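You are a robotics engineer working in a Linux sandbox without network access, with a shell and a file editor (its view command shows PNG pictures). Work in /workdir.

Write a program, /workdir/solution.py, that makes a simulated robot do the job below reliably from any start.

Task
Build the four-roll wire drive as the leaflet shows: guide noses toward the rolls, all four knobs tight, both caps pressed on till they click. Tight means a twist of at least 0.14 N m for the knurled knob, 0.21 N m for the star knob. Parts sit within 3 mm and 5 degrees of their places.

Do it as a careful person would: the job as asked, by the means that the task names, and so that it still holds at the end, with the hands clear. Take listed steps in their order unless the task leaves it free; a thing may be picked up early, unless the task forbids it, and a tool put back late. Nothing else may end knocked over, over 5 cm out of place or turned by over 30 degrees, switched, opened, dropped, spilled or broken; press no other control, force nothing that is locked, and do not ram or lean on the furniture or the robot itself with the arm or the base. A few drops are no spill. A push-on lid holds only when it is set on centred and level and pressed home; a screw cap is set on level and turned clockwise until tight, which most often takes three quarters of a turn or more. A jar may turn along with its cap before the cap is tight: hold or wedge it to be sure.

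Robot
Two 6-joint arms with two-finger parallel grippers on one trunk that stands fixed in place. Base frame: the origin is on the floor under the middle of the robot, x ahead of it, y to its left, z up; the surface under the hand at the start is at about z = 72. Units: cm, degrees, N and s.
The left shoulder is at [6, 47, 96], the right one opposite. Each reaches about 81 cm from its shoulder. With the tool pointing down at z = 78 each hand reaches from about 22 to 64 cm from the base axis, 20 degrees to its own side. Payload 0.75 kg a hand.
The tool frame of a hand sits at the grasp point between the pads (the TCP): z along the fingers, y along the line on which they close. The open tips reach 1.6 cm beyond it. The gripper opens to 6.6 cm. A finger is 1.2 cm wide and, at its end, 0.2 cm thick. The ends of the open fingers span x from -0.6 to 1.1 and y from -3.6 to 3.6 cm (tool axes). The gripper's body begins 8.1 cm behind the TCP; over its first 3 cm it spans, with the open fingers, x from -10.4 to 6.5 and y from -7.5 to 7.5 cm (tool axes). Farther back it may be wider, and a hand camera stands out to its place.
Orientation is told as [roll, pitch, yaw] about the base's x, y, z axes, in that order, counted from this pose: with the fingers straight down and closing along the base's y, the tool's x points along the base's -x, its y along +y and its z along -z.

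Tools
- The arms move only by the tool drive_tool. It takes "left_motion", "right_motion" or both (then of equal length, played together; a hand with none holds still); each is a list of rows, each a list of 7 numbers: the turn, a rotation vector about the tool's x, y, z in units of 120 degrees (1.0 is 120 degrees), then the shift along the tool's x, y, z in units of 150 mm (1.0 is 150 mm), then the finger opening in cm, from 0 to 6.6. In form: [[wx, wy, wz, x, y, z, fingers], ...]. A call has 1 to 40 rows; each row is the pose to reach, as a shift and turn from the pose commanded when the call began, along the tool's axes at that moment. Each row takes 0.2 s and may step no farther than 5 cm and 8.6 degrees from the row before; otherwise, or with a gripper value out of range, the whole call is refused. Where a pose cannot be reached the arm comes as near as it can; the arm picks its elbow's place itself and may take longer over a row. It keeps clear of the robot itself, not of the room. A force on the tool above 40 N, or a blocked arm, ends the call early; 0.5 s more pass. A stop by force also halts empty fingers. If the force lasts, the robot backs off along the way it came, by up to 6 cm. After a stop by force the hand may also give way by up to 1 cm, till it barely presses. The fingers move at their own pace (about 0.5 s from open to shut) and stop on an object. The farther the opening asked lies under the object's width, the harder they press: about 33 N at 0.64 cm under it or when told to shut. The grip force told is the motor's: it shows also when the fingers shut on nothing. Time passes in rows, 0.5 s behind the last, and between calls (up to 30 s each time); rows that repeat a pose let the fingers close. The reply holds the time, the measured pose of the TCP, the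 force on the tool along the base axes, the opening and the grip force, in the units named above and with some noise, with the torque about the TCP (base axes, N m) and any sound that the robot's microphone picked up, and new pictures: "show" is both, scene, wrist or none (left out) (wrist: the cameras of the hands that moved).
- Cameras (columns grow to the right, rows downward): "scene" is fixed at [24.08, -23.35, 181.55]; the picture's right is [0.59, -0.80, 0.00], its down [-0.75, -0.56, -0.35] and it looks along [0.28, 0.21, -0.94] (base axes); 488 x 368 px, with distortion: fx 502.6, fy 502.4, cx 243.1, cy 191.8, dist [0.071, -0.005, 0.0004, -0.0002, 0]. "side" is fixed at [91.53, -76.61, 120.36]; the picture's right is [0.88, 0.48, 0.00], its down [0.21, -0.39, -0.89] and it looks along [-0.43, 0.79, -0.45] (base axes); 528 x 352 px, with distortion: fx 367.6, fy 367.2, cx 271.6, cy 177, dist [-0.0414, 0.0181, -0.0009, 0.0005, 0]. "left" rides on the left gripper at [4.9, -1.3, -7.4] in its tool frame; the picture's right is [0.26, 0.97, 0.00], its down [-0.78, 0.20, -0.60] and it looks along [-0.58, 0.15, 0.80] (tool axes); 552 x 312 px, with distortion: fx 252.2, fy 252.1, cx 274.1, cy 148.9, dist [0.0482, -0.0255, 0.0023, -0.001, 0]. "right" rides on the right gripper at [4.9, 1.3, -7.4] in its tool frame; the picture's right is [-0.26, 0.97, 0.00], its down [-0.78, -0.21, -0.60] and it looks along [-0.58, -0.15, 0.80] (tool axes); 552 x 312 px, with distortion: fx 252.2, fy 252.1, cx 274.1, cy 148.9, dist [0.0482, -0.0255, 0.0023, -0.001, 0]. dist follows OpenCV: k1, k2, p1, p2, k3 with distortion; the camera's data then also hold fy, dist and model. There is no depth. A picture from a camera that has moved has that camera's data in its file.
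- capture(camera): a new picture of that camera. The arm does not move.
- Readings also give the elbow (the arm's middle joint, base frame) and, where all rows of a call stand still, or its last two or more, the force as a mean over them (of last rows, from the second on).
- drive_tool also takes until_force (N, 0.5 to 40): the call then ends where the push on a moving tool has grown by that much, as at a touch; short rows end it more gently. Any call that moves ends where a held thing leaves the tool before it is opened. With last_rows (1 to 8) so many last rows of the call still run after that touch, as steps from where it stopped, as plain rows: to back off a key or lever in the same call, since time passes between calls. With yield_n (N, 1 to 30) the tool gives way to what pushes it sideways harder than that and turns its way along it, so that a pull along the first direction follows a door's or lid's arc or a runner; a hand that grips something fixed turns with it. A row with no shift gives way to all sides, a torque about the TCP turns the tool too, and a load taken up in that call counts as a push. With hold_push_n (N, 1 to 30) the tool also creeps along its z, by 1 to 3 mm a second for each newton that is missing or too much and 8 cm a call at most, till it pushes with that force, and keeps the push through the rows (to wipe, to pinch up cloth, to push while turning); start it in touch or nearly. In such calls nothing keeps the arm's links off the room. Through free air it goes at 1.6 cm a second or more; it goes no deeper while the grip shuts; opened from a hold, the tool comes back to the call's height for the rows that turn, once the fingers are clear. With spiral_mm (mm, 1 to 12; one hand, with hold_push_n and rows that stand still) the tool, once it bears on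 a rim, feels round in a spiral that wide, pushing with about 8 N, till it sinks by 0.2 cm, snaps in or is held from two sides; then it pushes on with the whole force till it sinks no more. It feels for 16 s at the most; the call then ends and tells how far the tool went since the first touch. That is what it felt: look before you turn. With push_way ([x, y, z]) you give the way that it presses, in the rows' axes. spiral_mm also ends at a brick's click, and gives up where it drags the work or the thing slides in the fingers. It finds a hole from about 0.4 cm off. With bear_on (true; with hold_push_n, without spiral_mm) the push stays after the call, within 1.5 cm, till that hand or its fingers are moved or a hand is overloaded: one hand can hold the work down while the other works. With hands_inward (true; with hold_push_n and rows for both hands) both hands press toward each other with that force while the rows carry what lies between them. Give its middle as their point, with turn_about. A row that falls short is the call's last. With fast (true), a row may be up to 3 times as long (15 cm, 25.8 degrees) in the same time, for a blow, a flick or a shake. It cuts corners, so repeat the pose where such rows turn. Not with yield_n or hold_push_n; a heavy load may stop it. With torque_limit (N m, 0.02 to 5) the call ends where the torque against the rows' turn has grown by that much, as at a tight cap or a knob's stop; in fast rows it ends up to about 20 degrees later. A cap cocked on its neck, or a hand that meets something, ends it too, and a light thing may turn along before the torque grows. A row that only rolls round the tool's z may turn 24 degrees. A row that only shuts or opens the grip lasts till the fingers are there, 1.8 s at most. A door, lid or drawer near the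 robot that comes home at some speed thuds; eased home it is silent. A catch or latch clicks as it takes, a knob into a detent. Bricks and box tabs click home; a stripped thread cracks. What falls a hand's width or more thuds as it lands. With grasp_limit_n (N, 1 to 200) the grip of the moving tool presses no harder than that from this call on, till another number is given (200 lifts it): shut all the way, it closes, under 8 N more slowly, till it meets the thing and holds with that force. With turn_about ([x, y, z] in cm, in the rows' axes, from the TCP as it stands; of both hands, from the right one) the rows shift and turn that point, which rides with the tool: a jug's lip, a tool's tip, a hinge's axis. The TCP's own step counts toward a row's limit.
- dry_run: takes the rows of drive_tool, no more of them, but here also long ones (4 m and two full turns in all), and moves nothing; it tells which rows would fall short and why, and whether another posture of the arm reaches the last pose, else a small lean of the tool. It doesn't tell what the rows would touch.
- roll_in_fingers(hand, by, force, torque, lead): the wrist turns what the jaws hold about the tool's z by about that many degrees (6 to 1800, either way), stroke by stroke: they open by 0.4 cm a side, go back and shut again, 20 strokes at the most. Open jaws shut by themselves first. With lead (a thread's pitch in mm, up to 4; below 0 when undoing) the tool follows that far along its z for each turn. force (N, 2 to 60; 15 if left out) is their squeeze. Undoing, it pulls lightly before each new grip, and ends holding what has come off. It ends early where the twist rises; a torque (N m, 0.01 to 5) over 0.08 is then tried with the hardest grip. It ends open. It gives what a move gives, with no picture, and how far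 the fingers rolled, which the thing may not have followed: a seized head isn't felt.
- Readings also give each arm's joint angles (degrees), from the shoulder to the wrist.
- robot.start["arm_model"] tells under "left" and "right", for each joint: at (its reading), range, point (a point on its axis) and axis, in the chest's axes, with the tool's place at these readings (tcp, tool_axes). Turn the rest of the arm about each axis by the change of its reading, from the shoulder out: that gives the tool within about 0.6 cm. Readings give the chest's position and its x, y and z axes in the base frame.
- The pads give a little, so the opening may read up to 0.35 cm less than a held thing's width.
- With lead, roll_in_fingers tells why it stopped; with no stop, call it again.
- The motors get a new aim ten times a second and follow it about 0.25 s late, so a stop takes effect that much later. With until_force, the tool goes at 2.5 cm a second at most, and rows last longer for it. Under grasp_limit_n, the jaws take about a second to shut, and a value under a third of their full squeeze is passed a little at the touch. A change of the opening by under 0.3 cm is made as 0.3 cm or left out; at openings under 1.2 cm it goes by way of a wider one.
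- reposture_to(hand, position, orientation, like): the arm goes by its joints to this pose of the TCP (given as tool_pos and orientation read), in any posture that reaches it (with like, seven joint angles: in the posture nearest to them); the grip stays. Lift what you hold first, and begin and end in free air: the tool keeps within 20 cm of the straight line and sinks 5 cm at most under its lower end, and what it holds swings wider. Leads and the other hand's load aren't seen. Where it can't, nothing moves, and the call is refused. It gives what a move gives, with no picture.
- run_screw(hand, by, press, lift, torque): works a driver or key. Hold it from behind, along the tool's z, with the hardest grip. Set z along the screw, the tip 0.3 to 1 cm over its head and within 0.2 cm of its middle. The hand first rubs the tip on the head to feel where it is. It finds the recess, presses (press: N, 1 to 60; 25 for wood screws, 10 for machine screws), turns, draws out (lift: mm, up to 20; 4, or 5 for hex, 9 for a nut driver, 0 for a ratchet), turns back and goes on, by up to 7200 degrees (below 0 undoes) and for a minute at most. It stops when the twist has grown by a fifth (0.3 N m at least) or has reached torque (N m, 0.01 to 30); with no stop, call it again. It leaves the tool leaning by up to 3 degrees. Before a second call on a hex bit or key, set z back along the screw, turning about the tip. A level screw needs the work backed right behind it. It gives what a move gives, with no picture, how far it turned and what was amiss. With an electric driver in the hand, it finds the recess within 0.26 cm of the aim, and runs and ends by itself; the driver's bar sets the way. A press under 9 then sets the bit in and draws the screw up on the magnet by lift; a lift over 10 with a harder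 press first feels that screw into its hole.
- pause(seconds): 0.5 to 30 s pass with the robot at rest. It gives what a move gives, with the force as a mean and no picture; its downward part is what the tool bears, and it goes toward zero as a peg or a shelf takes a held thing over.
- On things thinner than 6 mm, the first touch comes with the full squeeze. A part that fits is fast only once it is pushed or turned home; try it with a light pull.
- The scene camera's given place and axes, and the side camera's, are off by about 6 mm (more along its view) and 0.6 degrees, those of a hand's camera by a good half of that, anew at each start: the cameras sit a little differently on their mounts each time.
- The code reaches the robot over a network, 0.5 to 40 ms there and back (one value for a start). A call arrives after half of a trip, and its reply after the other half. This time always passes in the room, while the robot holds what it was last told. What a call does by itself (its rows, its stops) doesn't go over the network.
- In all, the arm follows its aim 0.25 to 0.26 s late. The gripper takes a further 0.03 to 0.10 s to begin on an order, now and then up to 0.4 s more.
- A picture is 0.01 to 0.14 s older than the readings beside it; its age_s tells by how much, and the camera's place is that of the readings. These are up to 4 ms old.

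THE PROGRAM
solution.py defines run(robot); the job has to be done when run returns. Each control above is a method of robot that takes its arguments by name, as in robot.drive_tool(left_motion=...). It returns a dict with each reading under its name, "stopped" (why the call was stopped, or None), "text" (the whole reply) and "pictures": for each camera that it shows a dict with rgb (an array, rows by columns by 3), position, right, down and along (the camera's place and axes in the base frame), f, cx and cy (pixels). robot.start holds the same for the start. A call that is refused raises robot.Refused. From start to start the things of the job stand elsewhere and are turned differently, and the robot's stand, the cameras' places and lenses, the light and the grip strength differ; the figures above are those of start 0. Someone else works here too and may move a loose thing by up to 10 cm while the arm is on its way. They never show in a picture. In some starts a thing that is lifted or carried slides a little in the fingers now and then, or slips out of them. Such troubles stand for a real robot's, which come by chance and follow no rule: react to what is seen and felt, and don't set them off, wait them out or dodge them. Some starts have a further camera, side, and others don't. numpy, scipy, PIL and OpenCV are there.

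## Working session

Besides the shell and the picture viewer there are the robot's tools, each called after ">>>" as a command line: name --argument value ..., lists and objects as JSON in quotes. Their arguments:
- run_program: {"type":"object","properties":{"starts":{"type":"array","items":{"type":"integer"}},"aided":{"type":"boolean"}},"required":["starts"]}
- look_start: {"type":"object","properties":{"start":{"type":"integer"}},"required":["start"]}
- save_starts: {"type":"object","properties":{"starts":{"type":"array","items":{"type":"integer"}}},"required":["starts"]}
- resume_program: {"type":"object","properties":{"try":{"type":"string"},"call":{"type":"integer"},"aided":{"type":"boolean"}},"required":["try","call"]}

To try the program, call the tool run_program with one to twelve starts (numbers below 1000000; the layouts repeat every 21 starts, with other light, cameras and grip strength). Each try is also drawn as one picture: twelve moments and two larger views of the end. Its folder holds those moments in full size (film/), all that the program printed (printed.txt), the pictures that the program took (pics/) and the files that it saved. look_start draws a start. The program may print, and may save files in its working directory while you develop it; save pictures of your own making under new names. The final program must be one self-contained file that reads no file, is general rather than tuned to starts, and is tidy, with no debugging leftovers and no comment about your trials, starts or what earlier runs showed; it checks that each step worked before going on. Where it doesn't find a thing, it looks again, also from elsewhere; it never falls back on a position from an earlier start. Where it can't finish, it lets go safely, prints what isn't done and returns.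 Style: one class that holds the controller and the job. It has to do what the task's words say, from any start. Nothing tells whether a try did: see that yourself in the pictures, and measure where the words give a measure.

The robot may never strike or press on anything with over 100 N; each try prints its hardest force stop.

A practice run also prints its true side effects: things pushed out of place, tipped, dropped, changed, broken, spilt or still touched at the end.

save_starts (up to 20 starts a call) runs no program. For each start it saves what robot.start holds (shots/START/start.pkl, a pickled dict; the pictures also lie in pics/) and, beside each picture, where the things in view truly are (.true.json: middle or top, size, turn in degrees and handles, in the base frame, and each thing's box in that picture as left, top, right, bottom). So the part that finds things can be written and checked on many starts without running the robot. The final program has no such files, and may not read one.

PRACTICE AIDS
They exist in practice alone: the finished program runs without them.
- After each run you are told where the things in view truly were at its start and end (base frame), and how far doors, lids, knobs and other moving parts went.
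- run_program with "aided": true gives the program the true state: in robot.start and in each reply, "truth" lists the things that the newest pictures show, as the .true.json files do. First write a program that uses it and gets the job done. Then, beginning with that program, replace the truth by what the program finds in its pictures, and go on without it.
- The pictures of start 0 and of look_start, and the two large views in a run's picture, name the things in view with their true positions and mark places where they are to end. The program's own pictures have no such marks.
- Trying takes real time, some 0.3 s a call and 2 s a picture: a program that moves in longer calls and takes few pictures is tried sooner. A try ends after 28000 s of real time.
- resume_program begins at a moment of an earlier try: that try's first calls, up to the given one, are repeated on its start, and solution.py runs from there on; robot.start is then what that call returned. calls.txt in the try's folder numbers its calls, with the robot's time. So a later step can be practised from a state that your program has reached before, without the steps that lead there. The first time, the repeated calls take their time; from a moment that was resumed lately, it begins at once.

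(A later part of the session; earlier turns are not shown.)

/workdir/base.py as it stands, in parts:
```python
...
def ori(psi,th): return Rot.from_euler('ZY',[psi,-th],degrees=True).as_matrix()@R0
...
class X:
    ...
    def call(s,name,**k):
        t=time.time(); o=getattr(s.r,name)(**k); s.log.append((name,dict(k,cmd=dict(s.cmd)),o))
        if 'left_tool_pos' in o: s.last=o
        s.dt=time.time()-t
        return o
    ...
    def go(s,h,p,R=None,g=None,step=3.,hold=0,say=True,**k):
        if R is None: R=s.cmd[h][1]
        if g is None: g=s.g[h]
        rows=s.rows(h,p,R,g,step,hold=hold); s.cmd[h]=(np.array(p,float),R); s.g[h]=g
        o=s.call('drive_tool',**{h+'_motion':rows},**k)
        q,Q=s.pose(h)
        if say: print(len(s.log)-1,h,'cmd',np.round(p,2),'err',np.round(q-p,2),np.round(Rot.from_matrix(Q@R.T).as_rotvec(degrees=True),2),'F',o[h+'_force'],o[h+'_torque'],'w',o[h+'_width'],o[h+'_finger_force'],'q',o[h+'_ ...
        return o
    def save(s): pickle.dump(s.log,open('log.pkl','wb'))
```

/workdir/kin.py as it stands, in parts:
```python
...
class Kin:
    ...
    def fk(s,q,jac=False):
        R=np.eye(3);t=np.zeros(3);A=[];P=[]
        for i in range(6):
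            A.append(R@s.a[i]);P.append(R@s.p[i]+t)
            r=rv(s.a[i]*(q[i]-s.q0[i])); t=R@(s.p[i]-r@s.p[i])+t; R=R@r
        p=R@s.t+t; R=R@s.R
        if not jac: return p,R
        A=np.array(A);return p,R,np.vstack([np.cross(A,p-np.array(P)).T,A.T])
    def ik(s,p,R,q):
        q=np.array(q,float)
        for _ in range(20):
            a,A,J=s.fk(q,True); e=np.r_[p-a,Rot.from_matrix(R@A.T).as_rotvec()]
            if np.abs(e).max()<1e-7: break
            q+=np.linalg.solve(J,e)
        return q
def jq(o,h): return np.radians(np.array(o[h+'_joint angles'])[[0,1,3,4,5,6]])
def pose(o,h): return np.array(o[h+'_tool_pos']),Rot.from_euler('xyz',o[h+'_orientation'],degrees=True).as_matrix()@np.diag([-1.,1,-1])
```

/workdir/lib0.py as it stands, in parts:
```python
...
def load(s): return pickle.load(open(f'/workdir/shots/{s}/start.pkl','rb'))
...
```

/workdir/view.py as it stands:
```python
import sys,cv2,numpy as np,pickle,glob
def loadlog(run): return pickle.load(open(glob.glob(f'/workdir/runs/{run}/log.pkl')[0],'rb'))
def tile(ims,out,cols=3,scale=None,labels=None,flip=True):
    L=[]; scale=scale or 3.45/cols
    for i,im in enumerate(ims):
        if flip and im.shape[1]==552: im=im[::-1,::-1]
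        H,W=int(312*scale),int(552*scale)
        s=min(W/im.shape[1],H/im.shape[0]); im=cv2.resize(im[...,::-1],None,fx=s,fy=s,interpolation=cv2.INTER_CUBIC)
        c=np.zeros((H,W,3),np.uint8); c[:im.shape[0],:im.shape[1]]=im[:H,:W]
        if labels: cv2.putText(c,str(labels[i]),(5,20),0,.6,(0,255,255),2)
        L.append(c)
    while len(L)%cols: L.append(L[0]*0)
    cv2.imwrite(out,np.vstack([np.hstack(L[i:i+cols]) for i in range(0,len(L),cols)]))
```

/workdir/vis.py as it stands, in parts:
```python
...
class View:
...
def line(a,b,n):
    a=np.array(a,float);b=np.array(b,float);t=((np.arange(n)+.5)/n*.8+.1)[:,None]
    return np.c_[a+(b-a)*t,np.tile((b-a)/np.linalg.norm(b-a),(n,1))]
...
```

View /workdir/tmp/a.png

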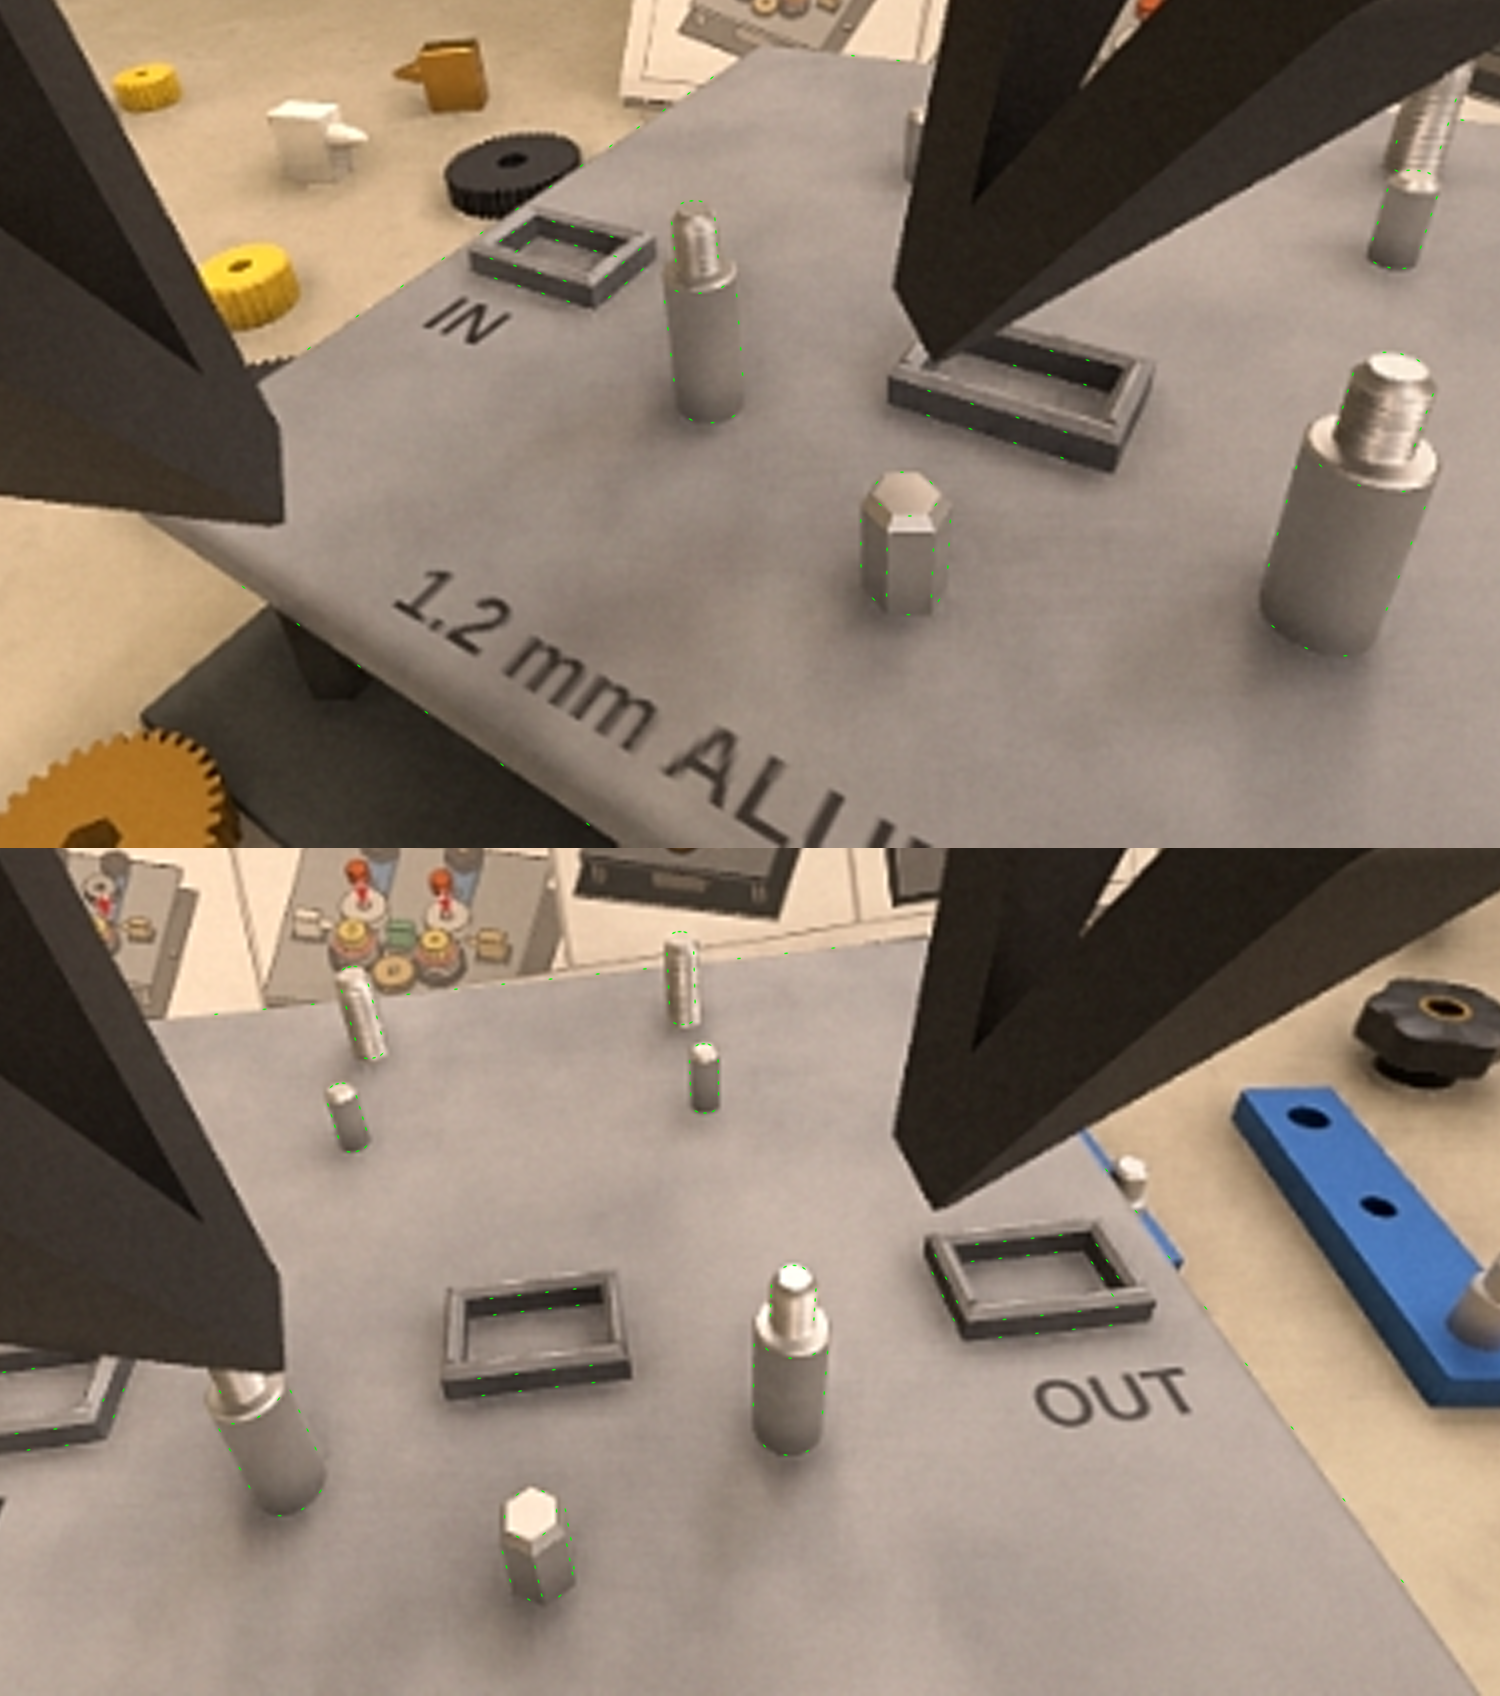

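```bash
cd /workdir; cat > t3.py <<'E'
from kin import *
from view import *
from vis import View
from scipy.optimize import least_squares
np.set_printoptions(precision=2,suppress=True,linewidth=200)
P,V=pickle.load(open('tmp/ba.pkl','rb'))
for run in ('005_start12','005_start0'):
  L=loadlog(run)
  for h in ('right','left'):
    K=Kin(L[0][2]['arm_model'][h]);D=[]
    for (r,hh,i),c,R,s in V:
        if r!=run or hh!=h or s[0]<.82 or 38<i<116: continue
        o=L[i][2];v=View(o['pictures'][h]);p,T=pose(o,h);q=K.ik(p,T,jq(o,h));_,_,J=K.fk(q,True)
        w=Rot.from_matrix(R@v.R.T).as_rotvec();d=c-v.c+np.cross(w,p-v.c)
        D.append((i,q,J,p,T,d,w,np.sign(q-jq(L[i-1][2],h))))
    print(run,h,len(D))
    for x in D[:8]: print(x[0],np.degrees(x[1]).round(0),'d',x[5],'w',np.degrees(x[6]),'tool',x[4].T@x[5],np.degrees(x[4].T@x[6]),'dq',np.degrees(np.linalg.solve(x[2],np.r_[x[5],x[6]])))
    def cols(x,mode):
        i,q,J,p,T,d,w,sg=x
        A=[np.vstack([np.eye(3),np.zeros((3,3))]),np.kron(np.eye(2),T)*[1,1,1,.01745,.01745,.01745],J*.01745]
        g=-J[2]+ (np.cross(J[3:].T,T[:,2]*10))[:,2]
        if mode>=1: A.append((J*g*.01745/30)[:,1:5])
        if mode>=2: A.append(J*sg*.01745)
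        if mode>=3: A.append(J*np.tanh(g/1.)*.01745)
        return np.hstack(A)
    for mode in (0,1,2,3):
        W=np.array([1,1,1,10,10,10])
        A=np.vstack([cols(x,mode)*W[:,None] for x in D]);b=np.hstack([np.r_[x[5],x[6]]*W for x in D])
        z=np.linalg.solve(A.T@A+np.eye(A.shape[1])*1e-3,A.T@b);e=(b-A@z).reshape(-1,6)
        print(mode,'rms',e.std(0)[:3]*10,'mm',np.degrees(e.std(0)[3:]/10),'O',z[:3],'mount',z[3:9],'off',z[9:15],z[15:19],z[19:25],z[25:])
E
python3 t3.py
```

```text
005_start12 right 35
2 [ 35.  42.  74.  11.  42. -24.] d [-0.15 -0.13 -0.45] w [ 1.13 -0.15 -0.51] tool [0.36 0.04 0.33] [-0.3  -1.    0.69] dq [-0.23 -0.36  1.92  1.49 -2.28 -0.83]
3 [42. 48. 53. -1. 73. 10.] d [-0.31  0.09 -0.44] w [1.43 0.53 0.07] tool [0.25 0.24 0.42] [-1.49 -0.32  0.06] dq [-0.23 -0.75  2.29  1.48 -2.12 -0.56]
4 [46. 48. 66.  3. 44. -6.] d [-0.1  -0.16 -0.43] w [ 1.17  0.33 -0.24] tool [ 0.34 -0.02  0.32] [-0.82 -0.7   0.62] dq [-0.36 -0.34  1.76  1.58 -2.   -0.9 ]
5 [46. 33. 99. -2. 10.  2.] d [-0.09 -0.34 -0.54] w [ 0.76  0.07 -0.83] tool [ 0.58 -0.17  0.24] [ 0.07 -0.5   1.01] dq [-0.19  0.19  1.29 -0.08 -1.98  0.95]
6 [50. 32. 82. -9. 43. 18.] d [-0.29 -0.1  -0.53] w [ 0.98  0.52 -0.21] tool [0.48 0.09 0.37] [-0.93 -0.15  0.62] dq [-0.18 -0.25  1.59  1.1  -1.79 -0.2 ]
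7 [ 57.  36.  87. -51.  41.  86.] d [-0.4  -0.16 -0.81] w [ 0.33  0.97 -0.39] tool [ 0.84 -0.11  0.35] [-0.08  0.93  0.57] dq [ 0.05  0.28  0.83  0.44 -0.68  0.84]
8 [ 54.  36.  74. -19.  57.  52.] d [-0.41  0.06 -0.63] w [ 0.81  0.81 -0.09] tool [0.6  0.14 0.43] [-0.84  0.65  0.43] dq [ 0.   -0.11  1.28  0.99 -1.36  0.2 ]
9 [ 59.  46.  60. -31.  60.  69.] d [-0.37  0.05 -0.77] w [0.49 0.92 0.02] tool [0.71 0.09 0.46] [-0.47  0.89  0.24] dq [ 0.04  0.1   1.01  0.82 -1.05  0.36]
0 rms [0.18 0.22 0.29] mm [0.06 0.08 0.05] O [-0.1   0.2  -0.76] mount [ 0.22  0.   -0.19  0.03 -0.19 -0.44] off [-0.49 -0.42  0.48  1.49 -0.45 -0.44] [] [] []
1 rms [0.19 0.22 0.29] mm [0.07 0.08 0.05] O [-0.11  0.2  -0.73] mount [ 0.22 -0.   -0.16  0.03 -0.19 -0.45] off [-0.5  -0.43  0.55  1.5  -0.49 -0.45] [ 0.01 -0.07  0.01  0.35] [] []
2 rms [0.19 0.21 0.27] mm [0.07 0.08 0.05] O [-0.09  0.18 -0.7 ] mount [ 0.22  0.   -0.16  0.04 -0.2  -0.44] off [-0.47 -0.42  0.52  1.5  -0.5  -0.44] [ 0.03 -0.06  0.07  0.29] [-0.01 -0.01 -0.   -0.02 -0.   -0.02] []
3 rms [0.19 0.21 0.27] mm [0.07 0.07 0.05] O [-0.09  0.17 -0.69] mount [ 0.22  0.   -0.16  0.04 -0.21 -0.43] off [-0.47 -0.21  0.28  1.5  -0.51 -0.43] [ 0.03 -0.1  -0.05  0.27] [-0.01 -0.01 -0.   -0.02  0.   -0.02] [ 0.   -0.21  0.28  0.02  0.02 -0.01]
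005_start12 left 35
116 [ 57.  45.  76. -50.  30.  69.] d [-0.63  0.88 -0.62] w [-1.52  1.25  2.6 ] tool [ 1.12  0.52 -0.2 ] [-0.43  0.52 -3.19] dq [ 0.13 -1.07  3.22 -2.23 -0.73  6.04]
118 [ 60.  51.  65. -37.  40.  61.] d [-0.63  0.81 -0.57] w [-1.31  1.18  2.74] tool [ 1.06  0.51 -0.07] [-0.32  0.7  -3.16] dq [ 0.11 -1.22  3.34 -0.84 -1.02  4.71]
119 [ 35.  36.  97.  73.  23. -94.] d [-0.38  1.17 -0.45] w [-0.79  2.44  2.55] tool [ 1.18  0.12 -0.54] [ 0.03  0.21 -3.61] dq [-0.92 -0.77  2.61  3.49  0.11 -0.94]
120 [ 46.  37.  95.  38.   4. -39.] d [-0.57  1.09 -0.59] w [-1.11  2.21  2.4 ] tool [ 1.26  0.3  -0.43] [-0.03  0.59 -3.4 ] dq [ -0.44  -0.91   2.96  14.29  -0.98 -11.25]
121 [41. 36. 83.  2. 38. -5.] d [-0.58  0.92 -0.24] w [-0.58  1.48  3.12] tool [ 1.07  0.25 -0.19] [ 0.11  0.66 -3.44] dq [-0.4  -1.27  2.69  0.42 -0.74  2.71]
122 [ 42.  28.  89.  11.  41. -24.] d [-0.49  1.01 -0.31] w [-0.36  1.54  3.02] tool [ 1.15  0.09 -0.17] [ 0.16  0.46 -3.38] dq [-0.53 -1.29  2.77  0.57 -0.87  2.27]
123 [ 21.  49.  68.  52.  54. -92.] d [-0.19  1.36 -0.29] w [-0.07  2.52  2.25] tool [ 1.18 -0.04 -0.76] [ 0.21  0.11 -3.38] dq [-1.31 -0.89  2.34  0.62  0.23  1.15]
124 [ 37.  46.  55.   6.  68. -25.] d [-0.53  0.89 -0.12] w [-0.04  0.88  3.1 ] tool [ 1.03 -0.02 -0.12] [ 0.04  0.37 -3.2 ] dq [-0.37 -2.19  4.28  0.05 -1.68  2.62]
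0 rms [0.25 0.27 0.51] mm [0.13 0.19 0.09] O [ 0.11  0.45 -0.59] mount [ 0.43 -0.22 -0.72 -0.11  0.18 -1.36] off [-0.2   0.08  0.06  0.57  0.32  1.36] [] [] []
1 rms [0.25 0.27 0.48] mm [0.13 0.18 0.08] O [ 0.11  0.43 -0.64] mount [ 0.43 -0.22 -0.77 -0.09  0.23 -1.38] off [-0.2   0.28 -0.61  0.52  0.37  1.38] [-0.11  0.66 -0.43 -0.96] [] []
2 rms [0.24 0.25 0.48] mm [0.13 0.17 0.08] O [ 0.09  0.4  -0.67] mount [ 0.42 -0.21 -0.77 -0.07  0.23 -1.37] off [-0.24  0.18 -0.57  0.52  0.39  1.37] [-0.08  0.66 -0.4  -1.03] [ 0.01 -0.   -0.    0.01  0.   -0.02] []
3 rms [0.23 0.25 0.48] mm [0.14 0.17 0.08] O [ 0.1   0.4  -0.69] mount [ 0.44 -0.21 -0.77 -0.08  0.28 -1.38] off [-0.23  0.05 -0.3   0.52  0.41  1.38] [-0.06  0.69 -0.1  -1.16] [ 0.01 -0.   -0.    0.01 -0.   -0.02] [ 0.    0.05 -0.3  -0.08 -0.02 -0.01]
005_start0 right 14
3 [42. 48. 54. -1. 73. 10.] d [-0.23  0.88 -0.52] w [-2.71 -4.14  5.13] tool [-0.22  0.87  0.54] [ 4.   -2.07 -5.52] dq [ 2.38  0.2   0.77 -4.74 -2.26 -1.74]
7 [ 57.  36.  87. -51.  42.  86.] d [-1.13  2.16 -0.16] w [-2.95 -3.32  7.01] tool [ 0.78  2.27 -0.49] [-2.06 -3.07 -7.43] dq [ 2.78  1.11 -0.17 -5.39 -1.05 -0.8 ]
9 [ 59.  46.  60. -31.  60.  69.] d [-0.74  1.74 -0.07] w [-2.8  -4.22  5.68] tool [ 0.6   1.77 -0.31] [-0.36 -4.23 -6.32] dq [ 2.63  1.33 -0.86 -5.03 -0.97 -1.37]
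10 [46. 45. 54.  0. 71. -1.] d [-0.27  0.88 -0.49] w [-2.68 -4.37  4.82] tool [-0.36  0.8   0.56] [ 4.05 -1.06 -5.65] dq [ 2.3   0.42  0.29 -4.72 -1.82 -1.85]
11 [42. 45. 63.  1. 66. -7.] d [-0.24  0.84 -0.53] w [-2.77 -4.11  5.57] tool [-0.41  0.73  0.59] [ 4.28 -0.63 -6.07] dq [ 2.38  0.39  0.36 -4.83 -1.94 -1.77]
15 [ 51.  34.  78. -18.  46.  39.] d [-0.69  1.44 -0.23] w [-2.8  -4.4   6.05] tool [0.18 1.59 0.15] [ 1.13 -3.09 -7.28] dq [ 2.6   0.6   0.39 -5.41 -1.89 -0.99]
22 [44. 35. 81. -5. 48. 14.] d [-0.42  1.14 -0.45] w [-2.67 -4.17  6.32] tool [-0.12  1.19  0.49] [ 2.61 -2.18 -7.28] dq [ 2.51  0.51  0.48 -5.05 -2.26 -1.45]
23 [45. 42. 61. -2. 60.  7.] d [-0.42  0.98 -0.42] w [-2.86 -4.51  5.24] tool [-0.15  1.03  0.49] [ 3.3  -1.68 -6.5 ] dq [ 2.34  0.25  0.7  -4.85 -2.14 -1.78]
0 rms [0.2  0.26 0.35] mm [0.12 0.11 0.08] O [-0.41  0.79 -0.89] mount [ 0.23 -0.03 -0.35  0.18  0.07 -1.45] off [ 1.43 -0.02  0.1  -4.42 -1.48 -1.45] [] [] []
1 rms [0.19 0.26 0.35] mm [0.11 0.11 0.08] O [-0.38  0.8  -1.  ] mount [ 0.24 -0.03 -0.4   0.18  0.11 -1.45] off [ 1.44 -0.26  0.2  -4.42 -1.42 -1.45] [ 0.08 -0.04 -0.25 -0.63] [] []
2 rms [0.18 0.2  0.33] mm [0.11 0.12 0.08] O [-0.35  0.76 -1.02] mount [ 0.26 -0.02 -0.42  0.16  0.14 -1.4 ] off [ 1.49 -0.23  0.23 -4.48 -1.39 -1.4 ] [ 0.08 -0.15 -0.46 -0.57] [-0.02  0.01  0.   -0.05 -0.02 -0.05] []
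3 rms [0.15 0.19 0.33] mm [0.12 0.12 0.07] O [-0.34  0.76 -1.13] mount [ 0.28 -0.02 -0.45  0.18  0.25 -1.4 ] off [ 1.49 -0.2   0.13 -4.45 -1.32 -1.4 ] [ 0.13 -0.18 -0.21 -0.46] [-0.02  0.01 -0.   -0.04 -0.02 -0.04] [ 0.   -0.2   0.13 -0.13 -0.11  0.01]
005_start0 left 33
117 [ 49.  58.  43. -10.  50.  19.] d [ 0.24  0.81 -0.79] w [-0.06  1.88  1.09] tool [0.6  0.81 0.57] [ 0.42  1.54 -1.48] dq [-0.97  0.28  0.47  1.65  0.41 -0.32]
118 [ 60.  50.  66. -37.  40.  62.] d [ 0.52  1.02 -0.82] w [0.35 1.59 2.03] tool [0.42 1.12 0.75] [-0.99  1.66 -1.73] dq [-1.04  0.41  0.2   1.51  0.61 -0.01]
119 [ 36.  36.  97.  73.  23. -94.] d [ 0.37  0.42 -0.32] w [-1.28  1.51  1.04] tool [0.39 0.52 0.05] [ 0.62 -0.58 -2.06] dq [-1.06  0.65 -0.11  2.45  1.25 -1.15]
121 [41. 36. 83.  2. 38. -6.] d [ 0.16  0.69 -0.73] w [-0.28  1.78  1.32] tool [0.63 0.6  0.53] [ 0.82  1.07 -1.78] dq [-1.05  0.62  0.14  1.85  0.43 -0.66]
122 [ 42.  29.  88.  11.  41. -25.] d [ 0.09  0.61 -0.65] w [-0.31  1.74  1.16] tool [0.7 0.4 0.4] [ 1.05  0.61 -1.73] dq [-1.    0.43  0.48  1.82  0.27 -0.68]
123 [ 21.  49.  68.  52.  54. -91.] d [ 0.12  0.59 -0.14] w [-1.31  1.2   0.8 ] tool [ 0.5   0.18 -0.3 ] [ 0.4  -1.2  -1.48] dq [-0.98  0.21  0.54  1.86  0.66 -0.8 ]
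124 [ 37.  46.  55.   6.  68. -25.] d [-0.04  0.61 -0.59] w [-0.39  1.44  0.71] tool [0.67 0.27 0.44] [ 1.24  0.36 -1.03] dq [-0.84 -0.03  1.16  1.29 -0.18 -0.39]
125 [ 29.  38.  88.  52.  35. -82.] d [ 0.23  0.51 -0.32] w [-1.13  1.5   0.87] tool [ 0.52  0.39 -0.03] [ 0.81 -0.64 -1.79] dq [-1.07  0.57  0.02  2.1   1.03 -1.02]
0 rms [0.65 0.34 0.87] mm [0.15 0.21 0.13] O [ 0.41  0.74 -0.76] mount [-0.06 -0.2   0.03 -0.25  0.3  -0.03] off [-0.39 -0.11 -0.23  1.67  1.27  0.07] [] [] []
1 rms [0.64 0.33 0.82] mm [0.15 0.2  0.13] O [ 0.37  0.74 -0.55] mount [-0.08 -0.19  0.05 -0.23  0.2  -0.05] off [-0.4   0.71 -1.39  1.61  1.21  0.08] [-0.33  1.1   0.22 -0.73] [] []
2 rms [0.64 0.35 0.72] mm [0.16 0.21 0.11] O [ 0.37  0.71 -0.43] mount [-0.07 -0.19  0.09 -0.24  0.1  -0.03] off [-0.43  0.53 -1.54  1.64  1.18  0.06] [-0.2   1.3   1.   -0.72] [ 0.01 -0.04 -0.    0.05  0.01 -0.01] []
3 rms [0.62 0.34 0.7 ] mm [0.16 0.21 0.13] O [ 0.4   0.72 -0.47] mount [-0.03 -0.19  0.1  -0.25  0.2  -0.04] off [-0.41  0.2  -0.81  1.63  1.2   0.07] [-0.17  1.41  1.63 -1.33] [ 0.   -0.05 -0.    0.04  0.   -0.02] [ 0.    0.2  -0.81 -0.15  0.01  0.06]
```

```bash
cd /workdir
cat > e3.py <<'E'
def run(robot):
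    x=X(robot)
    x.go('left',[30,28,100],ori(-30,0),say=False)
    x.go('right',[30,-28,100],ori(30,0),say=False)
    for h,sg in (('right',1),('left',-1)):
        x.go(h,[27,-sg*36,84],ori(sg*10,0),say=False)
        for g in (6.6,5.5,4.5,3.5,2.5,1.5,.8,0,6.6):
            x.go(h,x.cmd[h][0],g=g,hold=4,show='wrist',say=False)
        x.go(h,[30,-sg*28,100],ori(sg*30,0),say=False)
    if abs(robot.start['left_tool_pos'][0]-31.33)<.1:
        x.go('right',[31,-12,84],ori(70,35))
        for psi in (0,-45,-90,-135):
            for g in (6.6,2):
                x.go('left',[36,2,79],ori(psi,0),g=g,hold=3)
                x.call('capture',camera='right');x.call('capture',camera='side')
        x.go('right',[31,-16,88],ori(70,50))
        for psi in (-90,0):
            x.go('left',[36,2,82],ori(psi,0),g=4,hold=3);x.call('capture',camera='right')
        x.go('left',[30,28,100],ori(-30,0),g=6.6)
        x.go('right',[31,-16,90],ori(50,10))
        for p,psi,th in (([56,-23,79],0,10),([56,-23,79],50,20),([57,-25,78],70,35),([62,-28,77],20,30),([61,-29,76],40,45),([48,-23,77],30,0),([47,-29,76],20,20)):
            x.go('right',p,ori(psi,th),hold=2,show='wrist')
        x.go('right',[40,-28,95],ori(30,0))
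        for p,psi,th in (([50,32,80],-10,0),([50,32,78],-10,35),([60,22,79],-10,15),([60,23,78],-40,35),([65,23,79],-10,35),([36,16,77],-40,0),([35,17,76],-40,30),([52,18,77],-30,25)):
            x.go('left',p,ori(psi,th),hold=2,show='wrist')
    x.save()
E
cat base.py e3.py > solution.py
```

```text
(no output)
```

>>> run_program --starts '[12]' --aided true

```text
start 12: the program ran to its end; ended at 111 s after 72 calls; force stops 0; side effects: none; picture: runs/006_start12/film.png
truly, at the start (base frame, cm): motor pinion middle [43.7, 4.9, 72.5], turned -63.0 degrees; inlet wire guide middle [62.0, 21.8, 73.3], turned -76.0 degrees; middle wire guide middle [52.3, 32.0, 73.3], turned -99.0 degrees; outlet wire guide middle [68.3, 22.5, 73.3], turned -59.0 degrees; drive gear middle [51.1, 11.3, 72.5], turned -95.0 degrees; drive roll middle [37.3, 15.1, 72.6], turned -113.0 degrees; pressure arm middle [62.5, -17.1, 73.5], turned -89.0 degrees; pressure roll middle [48.7, -29.0, 72.6], turned -66.0 degrees; drive gear middle [64.0, 14.8, 72.5], turned -64.0 degrees; drive roll middle [48.3, 19.0, 72.6], turned -96.0 degrees; pressure arm middle [58.8, -23.1, 73.5], turned -98.0 degrees; pressure roll middle [56.0, -29.5, 72.6], turned -86.0 degrees; knurled knob middle [54.9, 16.9, 72.7], turned -101.0 degrees; star knob middle [64.6, -28.4, 73.0], turned -89.0 degrees; axle cap middle [50.1, -22.5, 72.7], turned -108.0 degrees; knurled knob middle [63.6, 36.5, 72.7], turned -74.0 degrees
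truly, at the end (base frame, cm): motor pinion middle [43.7, 4.9, 72.5], turned -63.0 degrees; inlet wire guide middle [62.0, 21.8, 73.3], turned -76.0 degrees; middle wire guide middle [52.3, 32.0, 73.3], turned -99.0 degrees; outlet wire guide middle [68.3, 22.5, 73.3], turned -59.0 degrees; drive gear middle [51.1, 11.3, 72.5], turned -95.0 degrees; drive roll middle [37.3, 15.1, 72.6], turned -113.0 degrees; pressure arm middle [62.5, -17.1, 73.5], turned -89.0 degrees; pressure roll middle [48.7, -29.0, 72.6], turned -66.0 degrees; drive gear middle [64.0, 14.8, 72.5], turned -64.0 degrees; drive roll middle [48.3, 19.0, 72.6], turned -96.0 degrees; pressure arm middle [58.8, -23.1, 73.5], turned -98.0 degrees; pressure roll middle [56.0, -29.5, 72.6], turned -86.0 degrees; knurled knob middle [54.9, 16.9, 72.7], turned -101.0 degrees; star knob middle [64.6, -28.4, 73.0], turned -89.0 degrees; axle cap middle [50.1, -22.5, 72.7], turned -108.0 degrees; knurled knob middle [63.6, 36.5, 72.7], turned -74.0 degrees
3] [-0.37  0.75  0.3 ] F [-1.1, -0.1, 0.6] [0.01, -0.03, -0.06] w 6.59 0.1 q [13.6, 44.0, 0.0, 85.0, 46.6, 41.0, -90.0] None t 81.9 dt 1.1
60 right cmd [ 62 -28  77] err [-0.48 -0.27 -0.27] [-0.57  1.28  0.45] F [-2.3, -1.2, 1.6] [0.03, 0.0, 0.06] w 6.59 0.1 q [18.4, 45.3, 0.0, 83.0, 2.3, 23.1, -4.0] None t 84.4 dt 1.3
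61 right cmd [ 61 -29  76] err [-0.26  0.18 -0.17] [-0.13  0.93  0.29] F [1.9, 1.1, -0.6] [-0.02, 0.04, -0.09] w 6.59 0.0 q [11.7, 45.3, 0.0, 93.9, 88.5, 19.8, -109.5] None t 86.2 dt 1.0
62 right cmd [ 48 -23  77] err [-0.48 -0.27  0.1 ] [-0.54  0.73  0.6 ] F [-2.8, -2.3, 0.6] [0.02, -0.04, 0.02] w 6.59 0.1 q [29.8, 40.6, 0.0, 85.9, -0.2, 54.4, -0.7] None t 88.5 dt 3.1
63 right cmd [ 47 -29  76] err [-0.45 -0.02 -0.5 ] [-0.89  1.59  0.7 ] F [3.0, 1.8, -2.0] [-0.05, 0.04, 0.02] w 6.59 0.1 q [24.6, 30.8, 0.0, 113.1, -4.8, 18.1, 8.2] None t 90.3 dt 1.1
64 right cmd [ 40 -28  95] err [-0.11 -0.37 -0.72] [-1.1   1.91 -0.3 ] F [-0.8, 0.4, -1.7] [-0.04, 0.01, -0.06] w 6.59 0.0 q [28.8, 10.3, 0.0, 99.6, 0.0, 72.3, -1.0] None t 92.2 dt 0.7
65 left cmd [50 32 80] err [-0.73  0.09  0.08] [ 0.53  1.23 -0.6 ] F [-3.9, 1.0, 0.9] [-0.01, 0.05, -0.03] w 6.6 0.0 q [19.0, 34.3, 0.0, 91.1, -0.1, 56.0, 8.4] None t 95.2 dt 1.7
66 left cmd [50 32 78] err [-0.18  0.33 -0.31] [ 0.41  1.35 -0.09] F [3.0, -0.6, -1.0] [-0.04, 0.03, -0.06] w 6.6 0.1 q [21.2, 27.9, 0.0, 119.9, -96.9, 6.3, 106.2] None t 97.3 dt 1.3
67 left cmd [60 22 79] err [-0.49  0.37 -0.39] [0.6  1.22 0.5 ] F [-4.4, 3.1, 1.3] [0.01, -0.06, 0.02] w 6.6 0.0 q [26.1, 50.9, 0.0, 63.2, -5.3, 53.0, 19.2] None t 99.7 dt 1.4
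68 left cmd [60 23 78] err [-0.83 -0.13 -1.51] [ 0.52  2.3  -0.43] F [3.7, -1.2, -2.5] [-0.01, 0.08, -0.03] w 6.6 0.1 q [20.5, 45.2, 0.0, 85.6, 33.2, 21.4, -47.8] None t 101.8 dt 1.2
69 left cmd [65 23 79] err [-0.54  0.46 -0.51] [0.73 1.29 0.04] F [-3.7, 2.3, 1.5] [-0.01, -0.04, -0.01] w 6.6 0.1 q [24.6, 49.7, 0.0, 71.8, -18.6, 27.0, 28.6] None t 103.8 dt 1.1
70 left cmd [36 16 77] err [-0.38  0.47 -0.58] [1.1  1.16 0.3 ] F [1.0, -3.1, -0.8] [0.01, -0.03, -0.03] w 6.6 0.0 q [45.8, 34.2, 0.0, 100.5, 0.1, 47.0, 6.0] None t 106.7 dt 1.5
71 left cmd [35 17 76] err [-0.09  0.3  -0.17] [2.25 2.55 0.15] F [1.9, -2.2, -2.4] [0.09, -0.03, 0.0] w 6.6 0.0 q [47.4, 26.3, 0.0, 126.1, -69.8, 3.6, 76.4] None t 108.9 dt 1.3
72 left cmd [52 18 77] err [-0.75  0.1  -0.42] [ 1.38  2.2  -0.16] F [-3.4, 2.3, 0.5] [-0.01, -0.08, -0.01] w 6.6 0.1 q [33.0, 40.0, 0.0, 92.1, -2.7, 25.7, 4.9] None t 111.3 dt 1.3
```

```bash
cd /workdir; python3 -c "
from view import *
L=loadlog('006_start12')
I=[(i,c) for i in range(1,len(L)) for c in L[i][2]['pictures']]
f=lambda J,o,n:tile([np.clip(255*(L[i][2]['pictures'][c]['rgb']/255.)**.7,0,255).astype(np.uint8) for i,c in J],o,n,labels=J)
f([j for j in I[:8]]+[j for j in I[18:36] if j[1]=='right']+[I[19],I[27]],'tmp/a.png',4)
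f(I[36:],'tmp/b.png',4)
"
```

```text
(no output)
```

View /workdir/tmp/a.png

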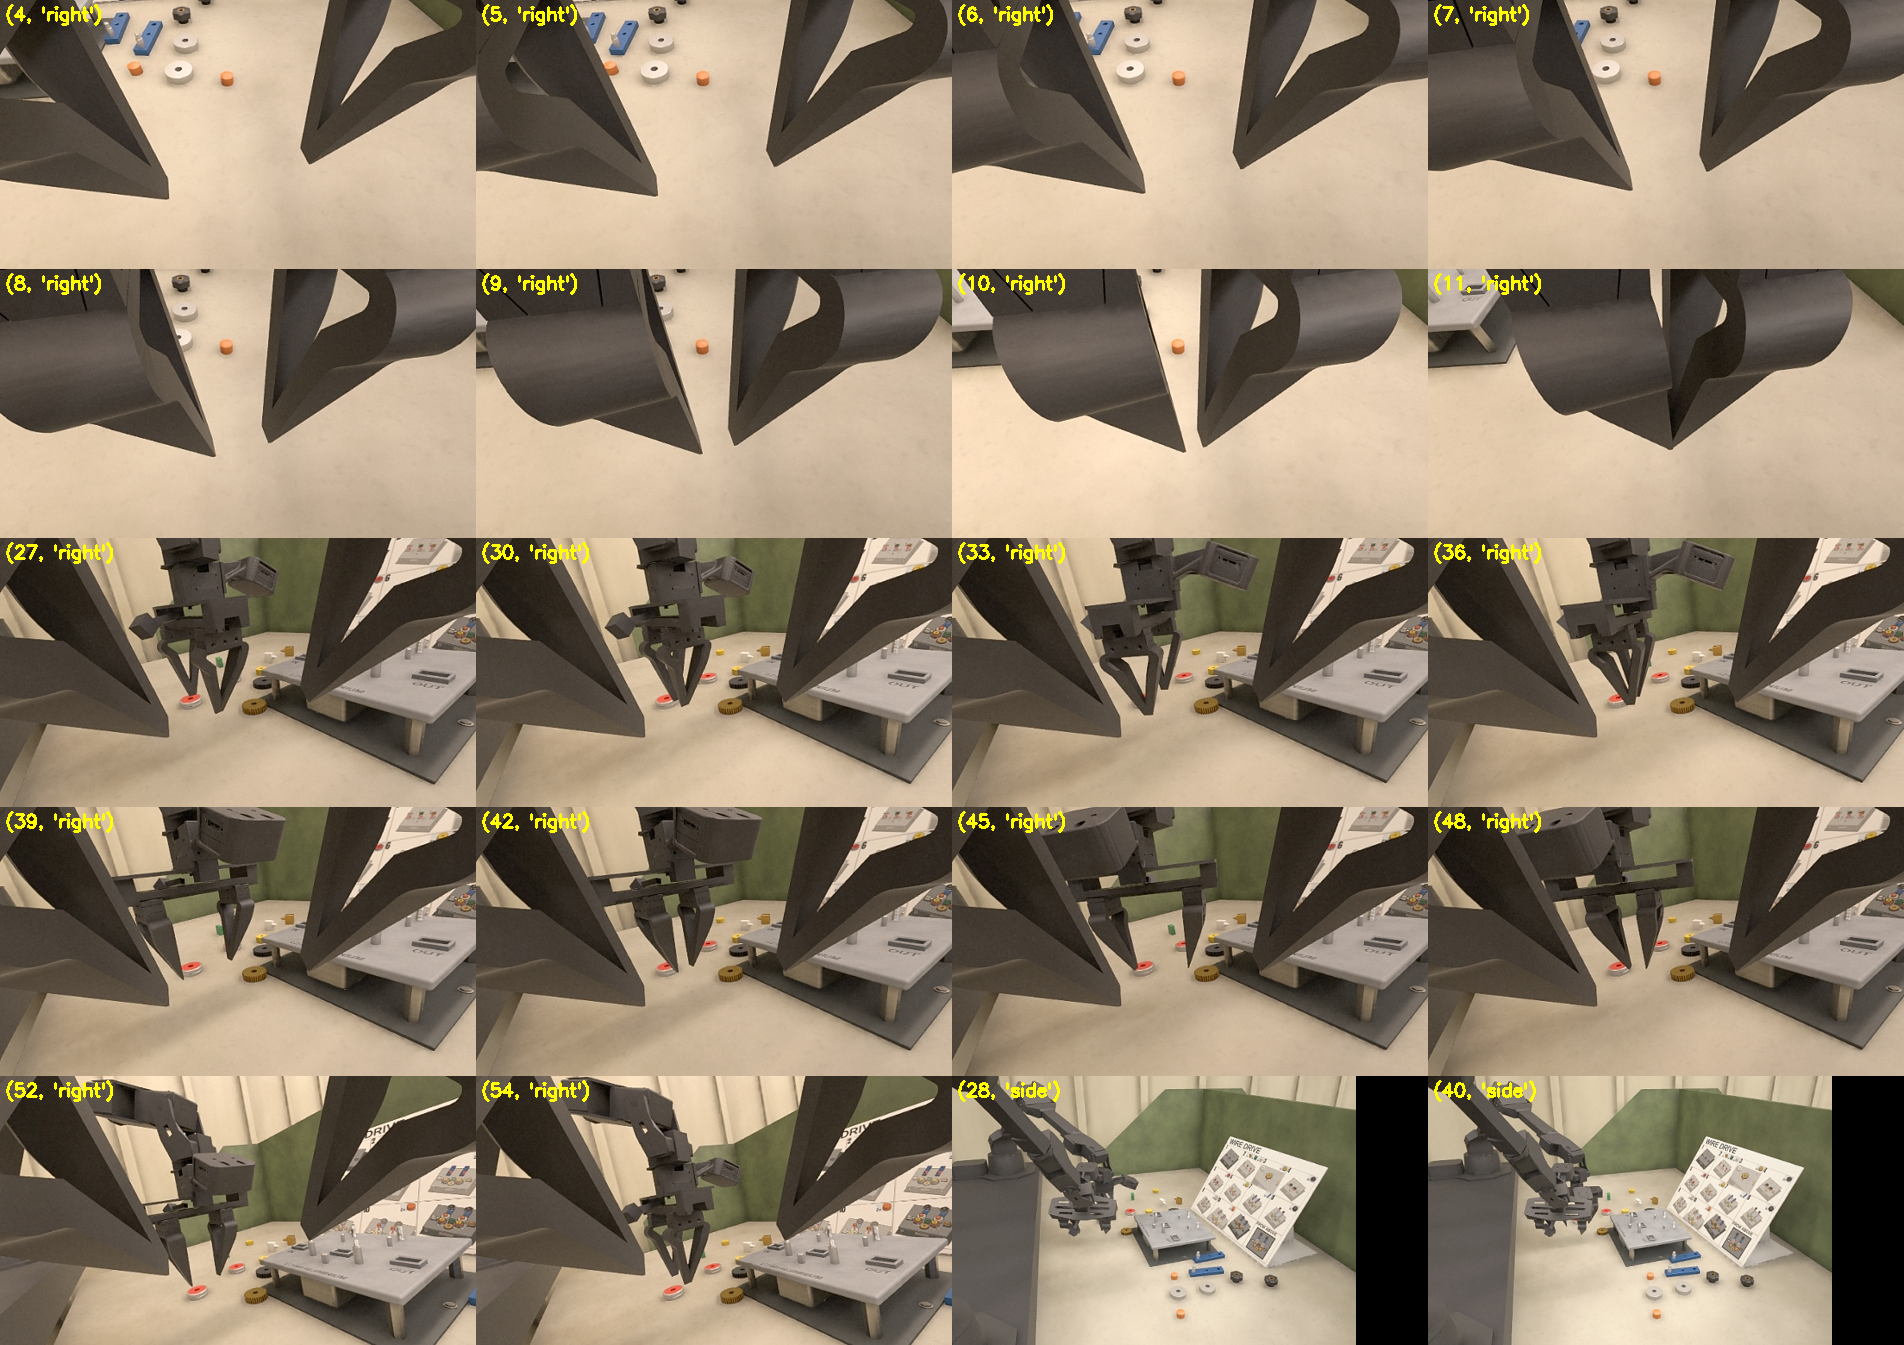

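View /workdir/tmp/b.png

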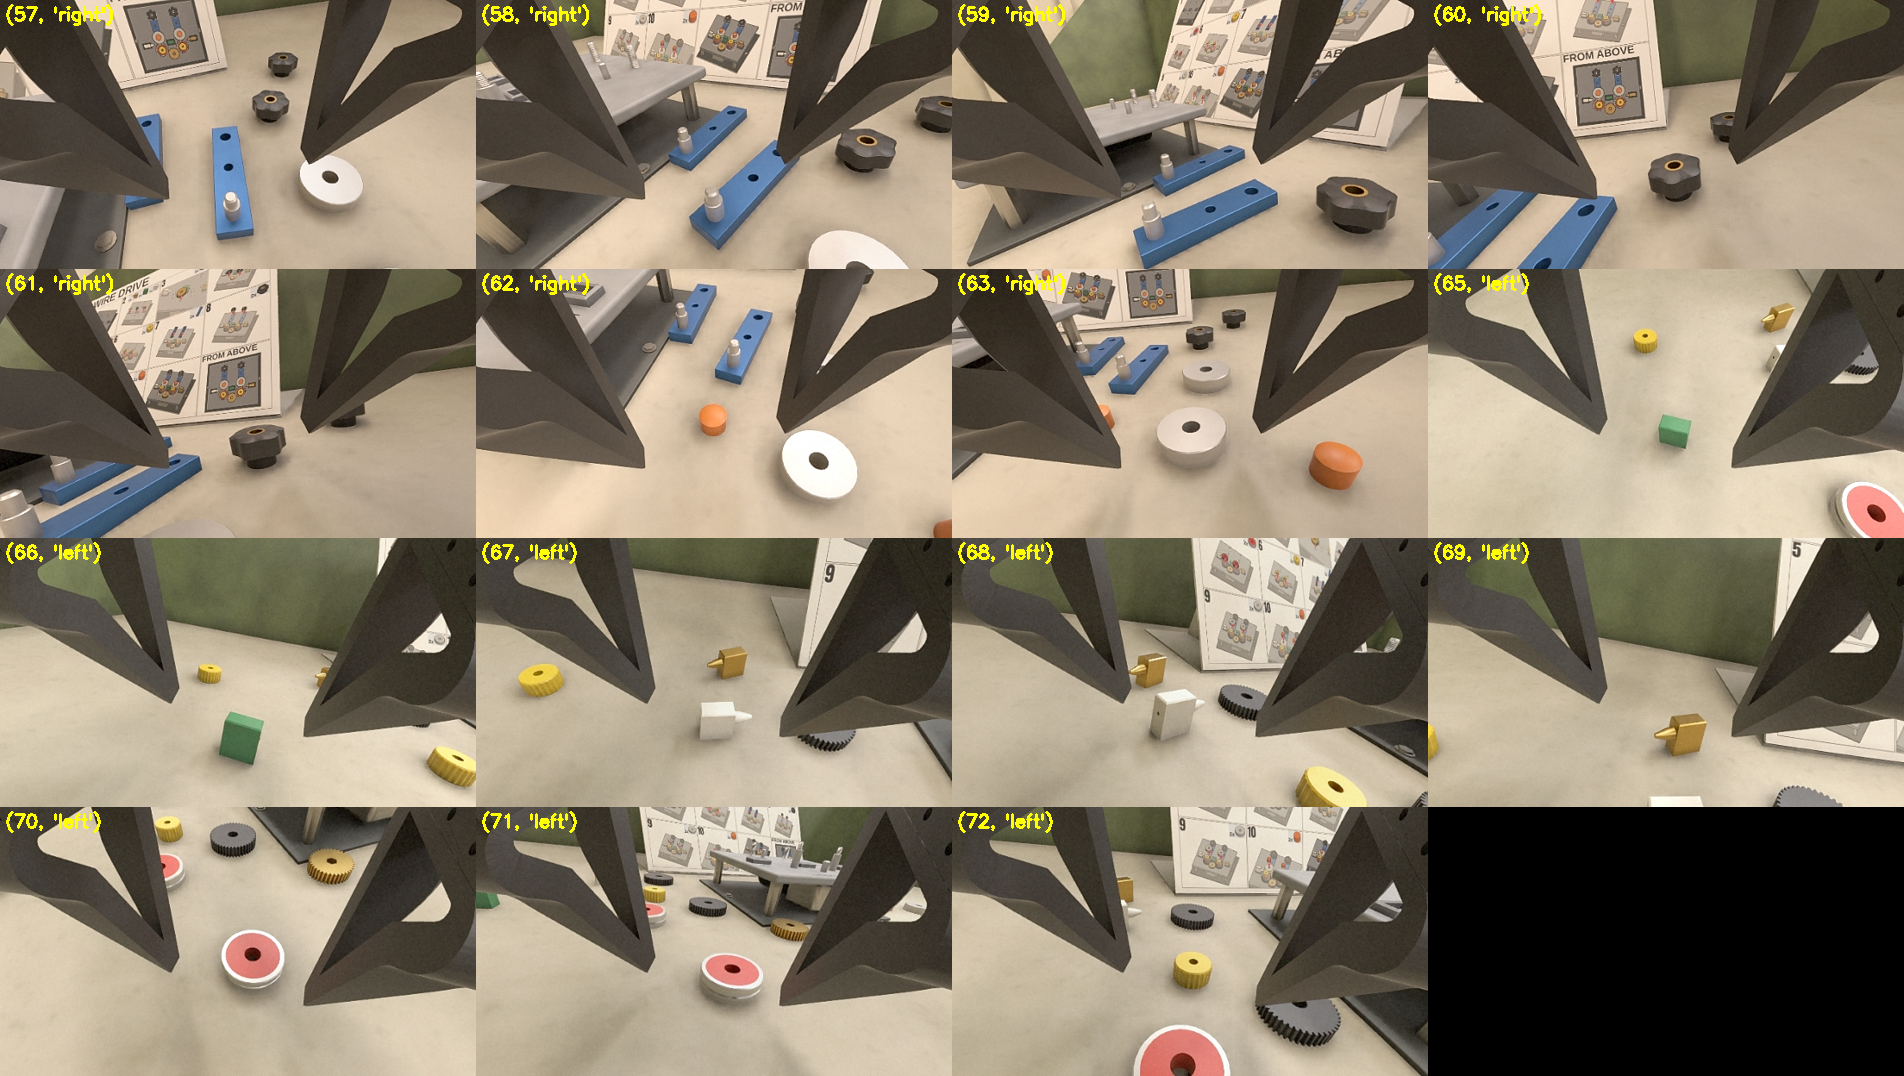

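```bash
cd /workdir; cat > t4.py <<'E'
from view import *
L=loadlog('006_start12')
def z(i,c,x0,y0,x1,y1,s):
    im=L[i][2]['pictures'][c]['rgb'];im=np.clip(255*(im/255.)**.55,0,255).astype(np.uint8)
    im=cv2.resize(im[y0:y1,x0:x1],None,fx=s,fy=s,interpolation=cv2.INTER_CUBIC)
    for x in range(x0+(-x0)%20,x1,20): cv2.putText(im,str(x),(int((x-x0+.5)*s)-12,12),0,.4,(255,0,0),1);cv2.line(im,(int((x-x0+.5)*s),14),(int((x-x0+.5)*s),22),(255,0,0))
    for y in range(y0+(-y0)%20,y1,20): cv2.putText(im,str(y),(10,int((y-y0+.5)*s)+4),0,.4,(255,0,0),1);cv2.line(im,(0,int((y-y0+.5)*s)),(8,int((y-y0+.5)*s)),(255,0,0))
    return im
a=z(4,'right',100,60,480,240,4);b=z(7,'right',100,60,480,240,4)
cv2.imwrite('tmp/a.png',np.vstack([a,b])[...,::-1])
cv2.imwrite('tmp/b.png',np.hstack([z(27,'right',220,95,410,312,5),z(39,'right',220,95,410,312,5)])[...,::-1])
print([(L[i][2]['right_width']) for i in range(4,13)])
E
python3 t4.py
```

```text
[6.6, 5.5, 4.5, 3.5, 2.5, 1.5, 0.8, 0.0, 6.59]
```

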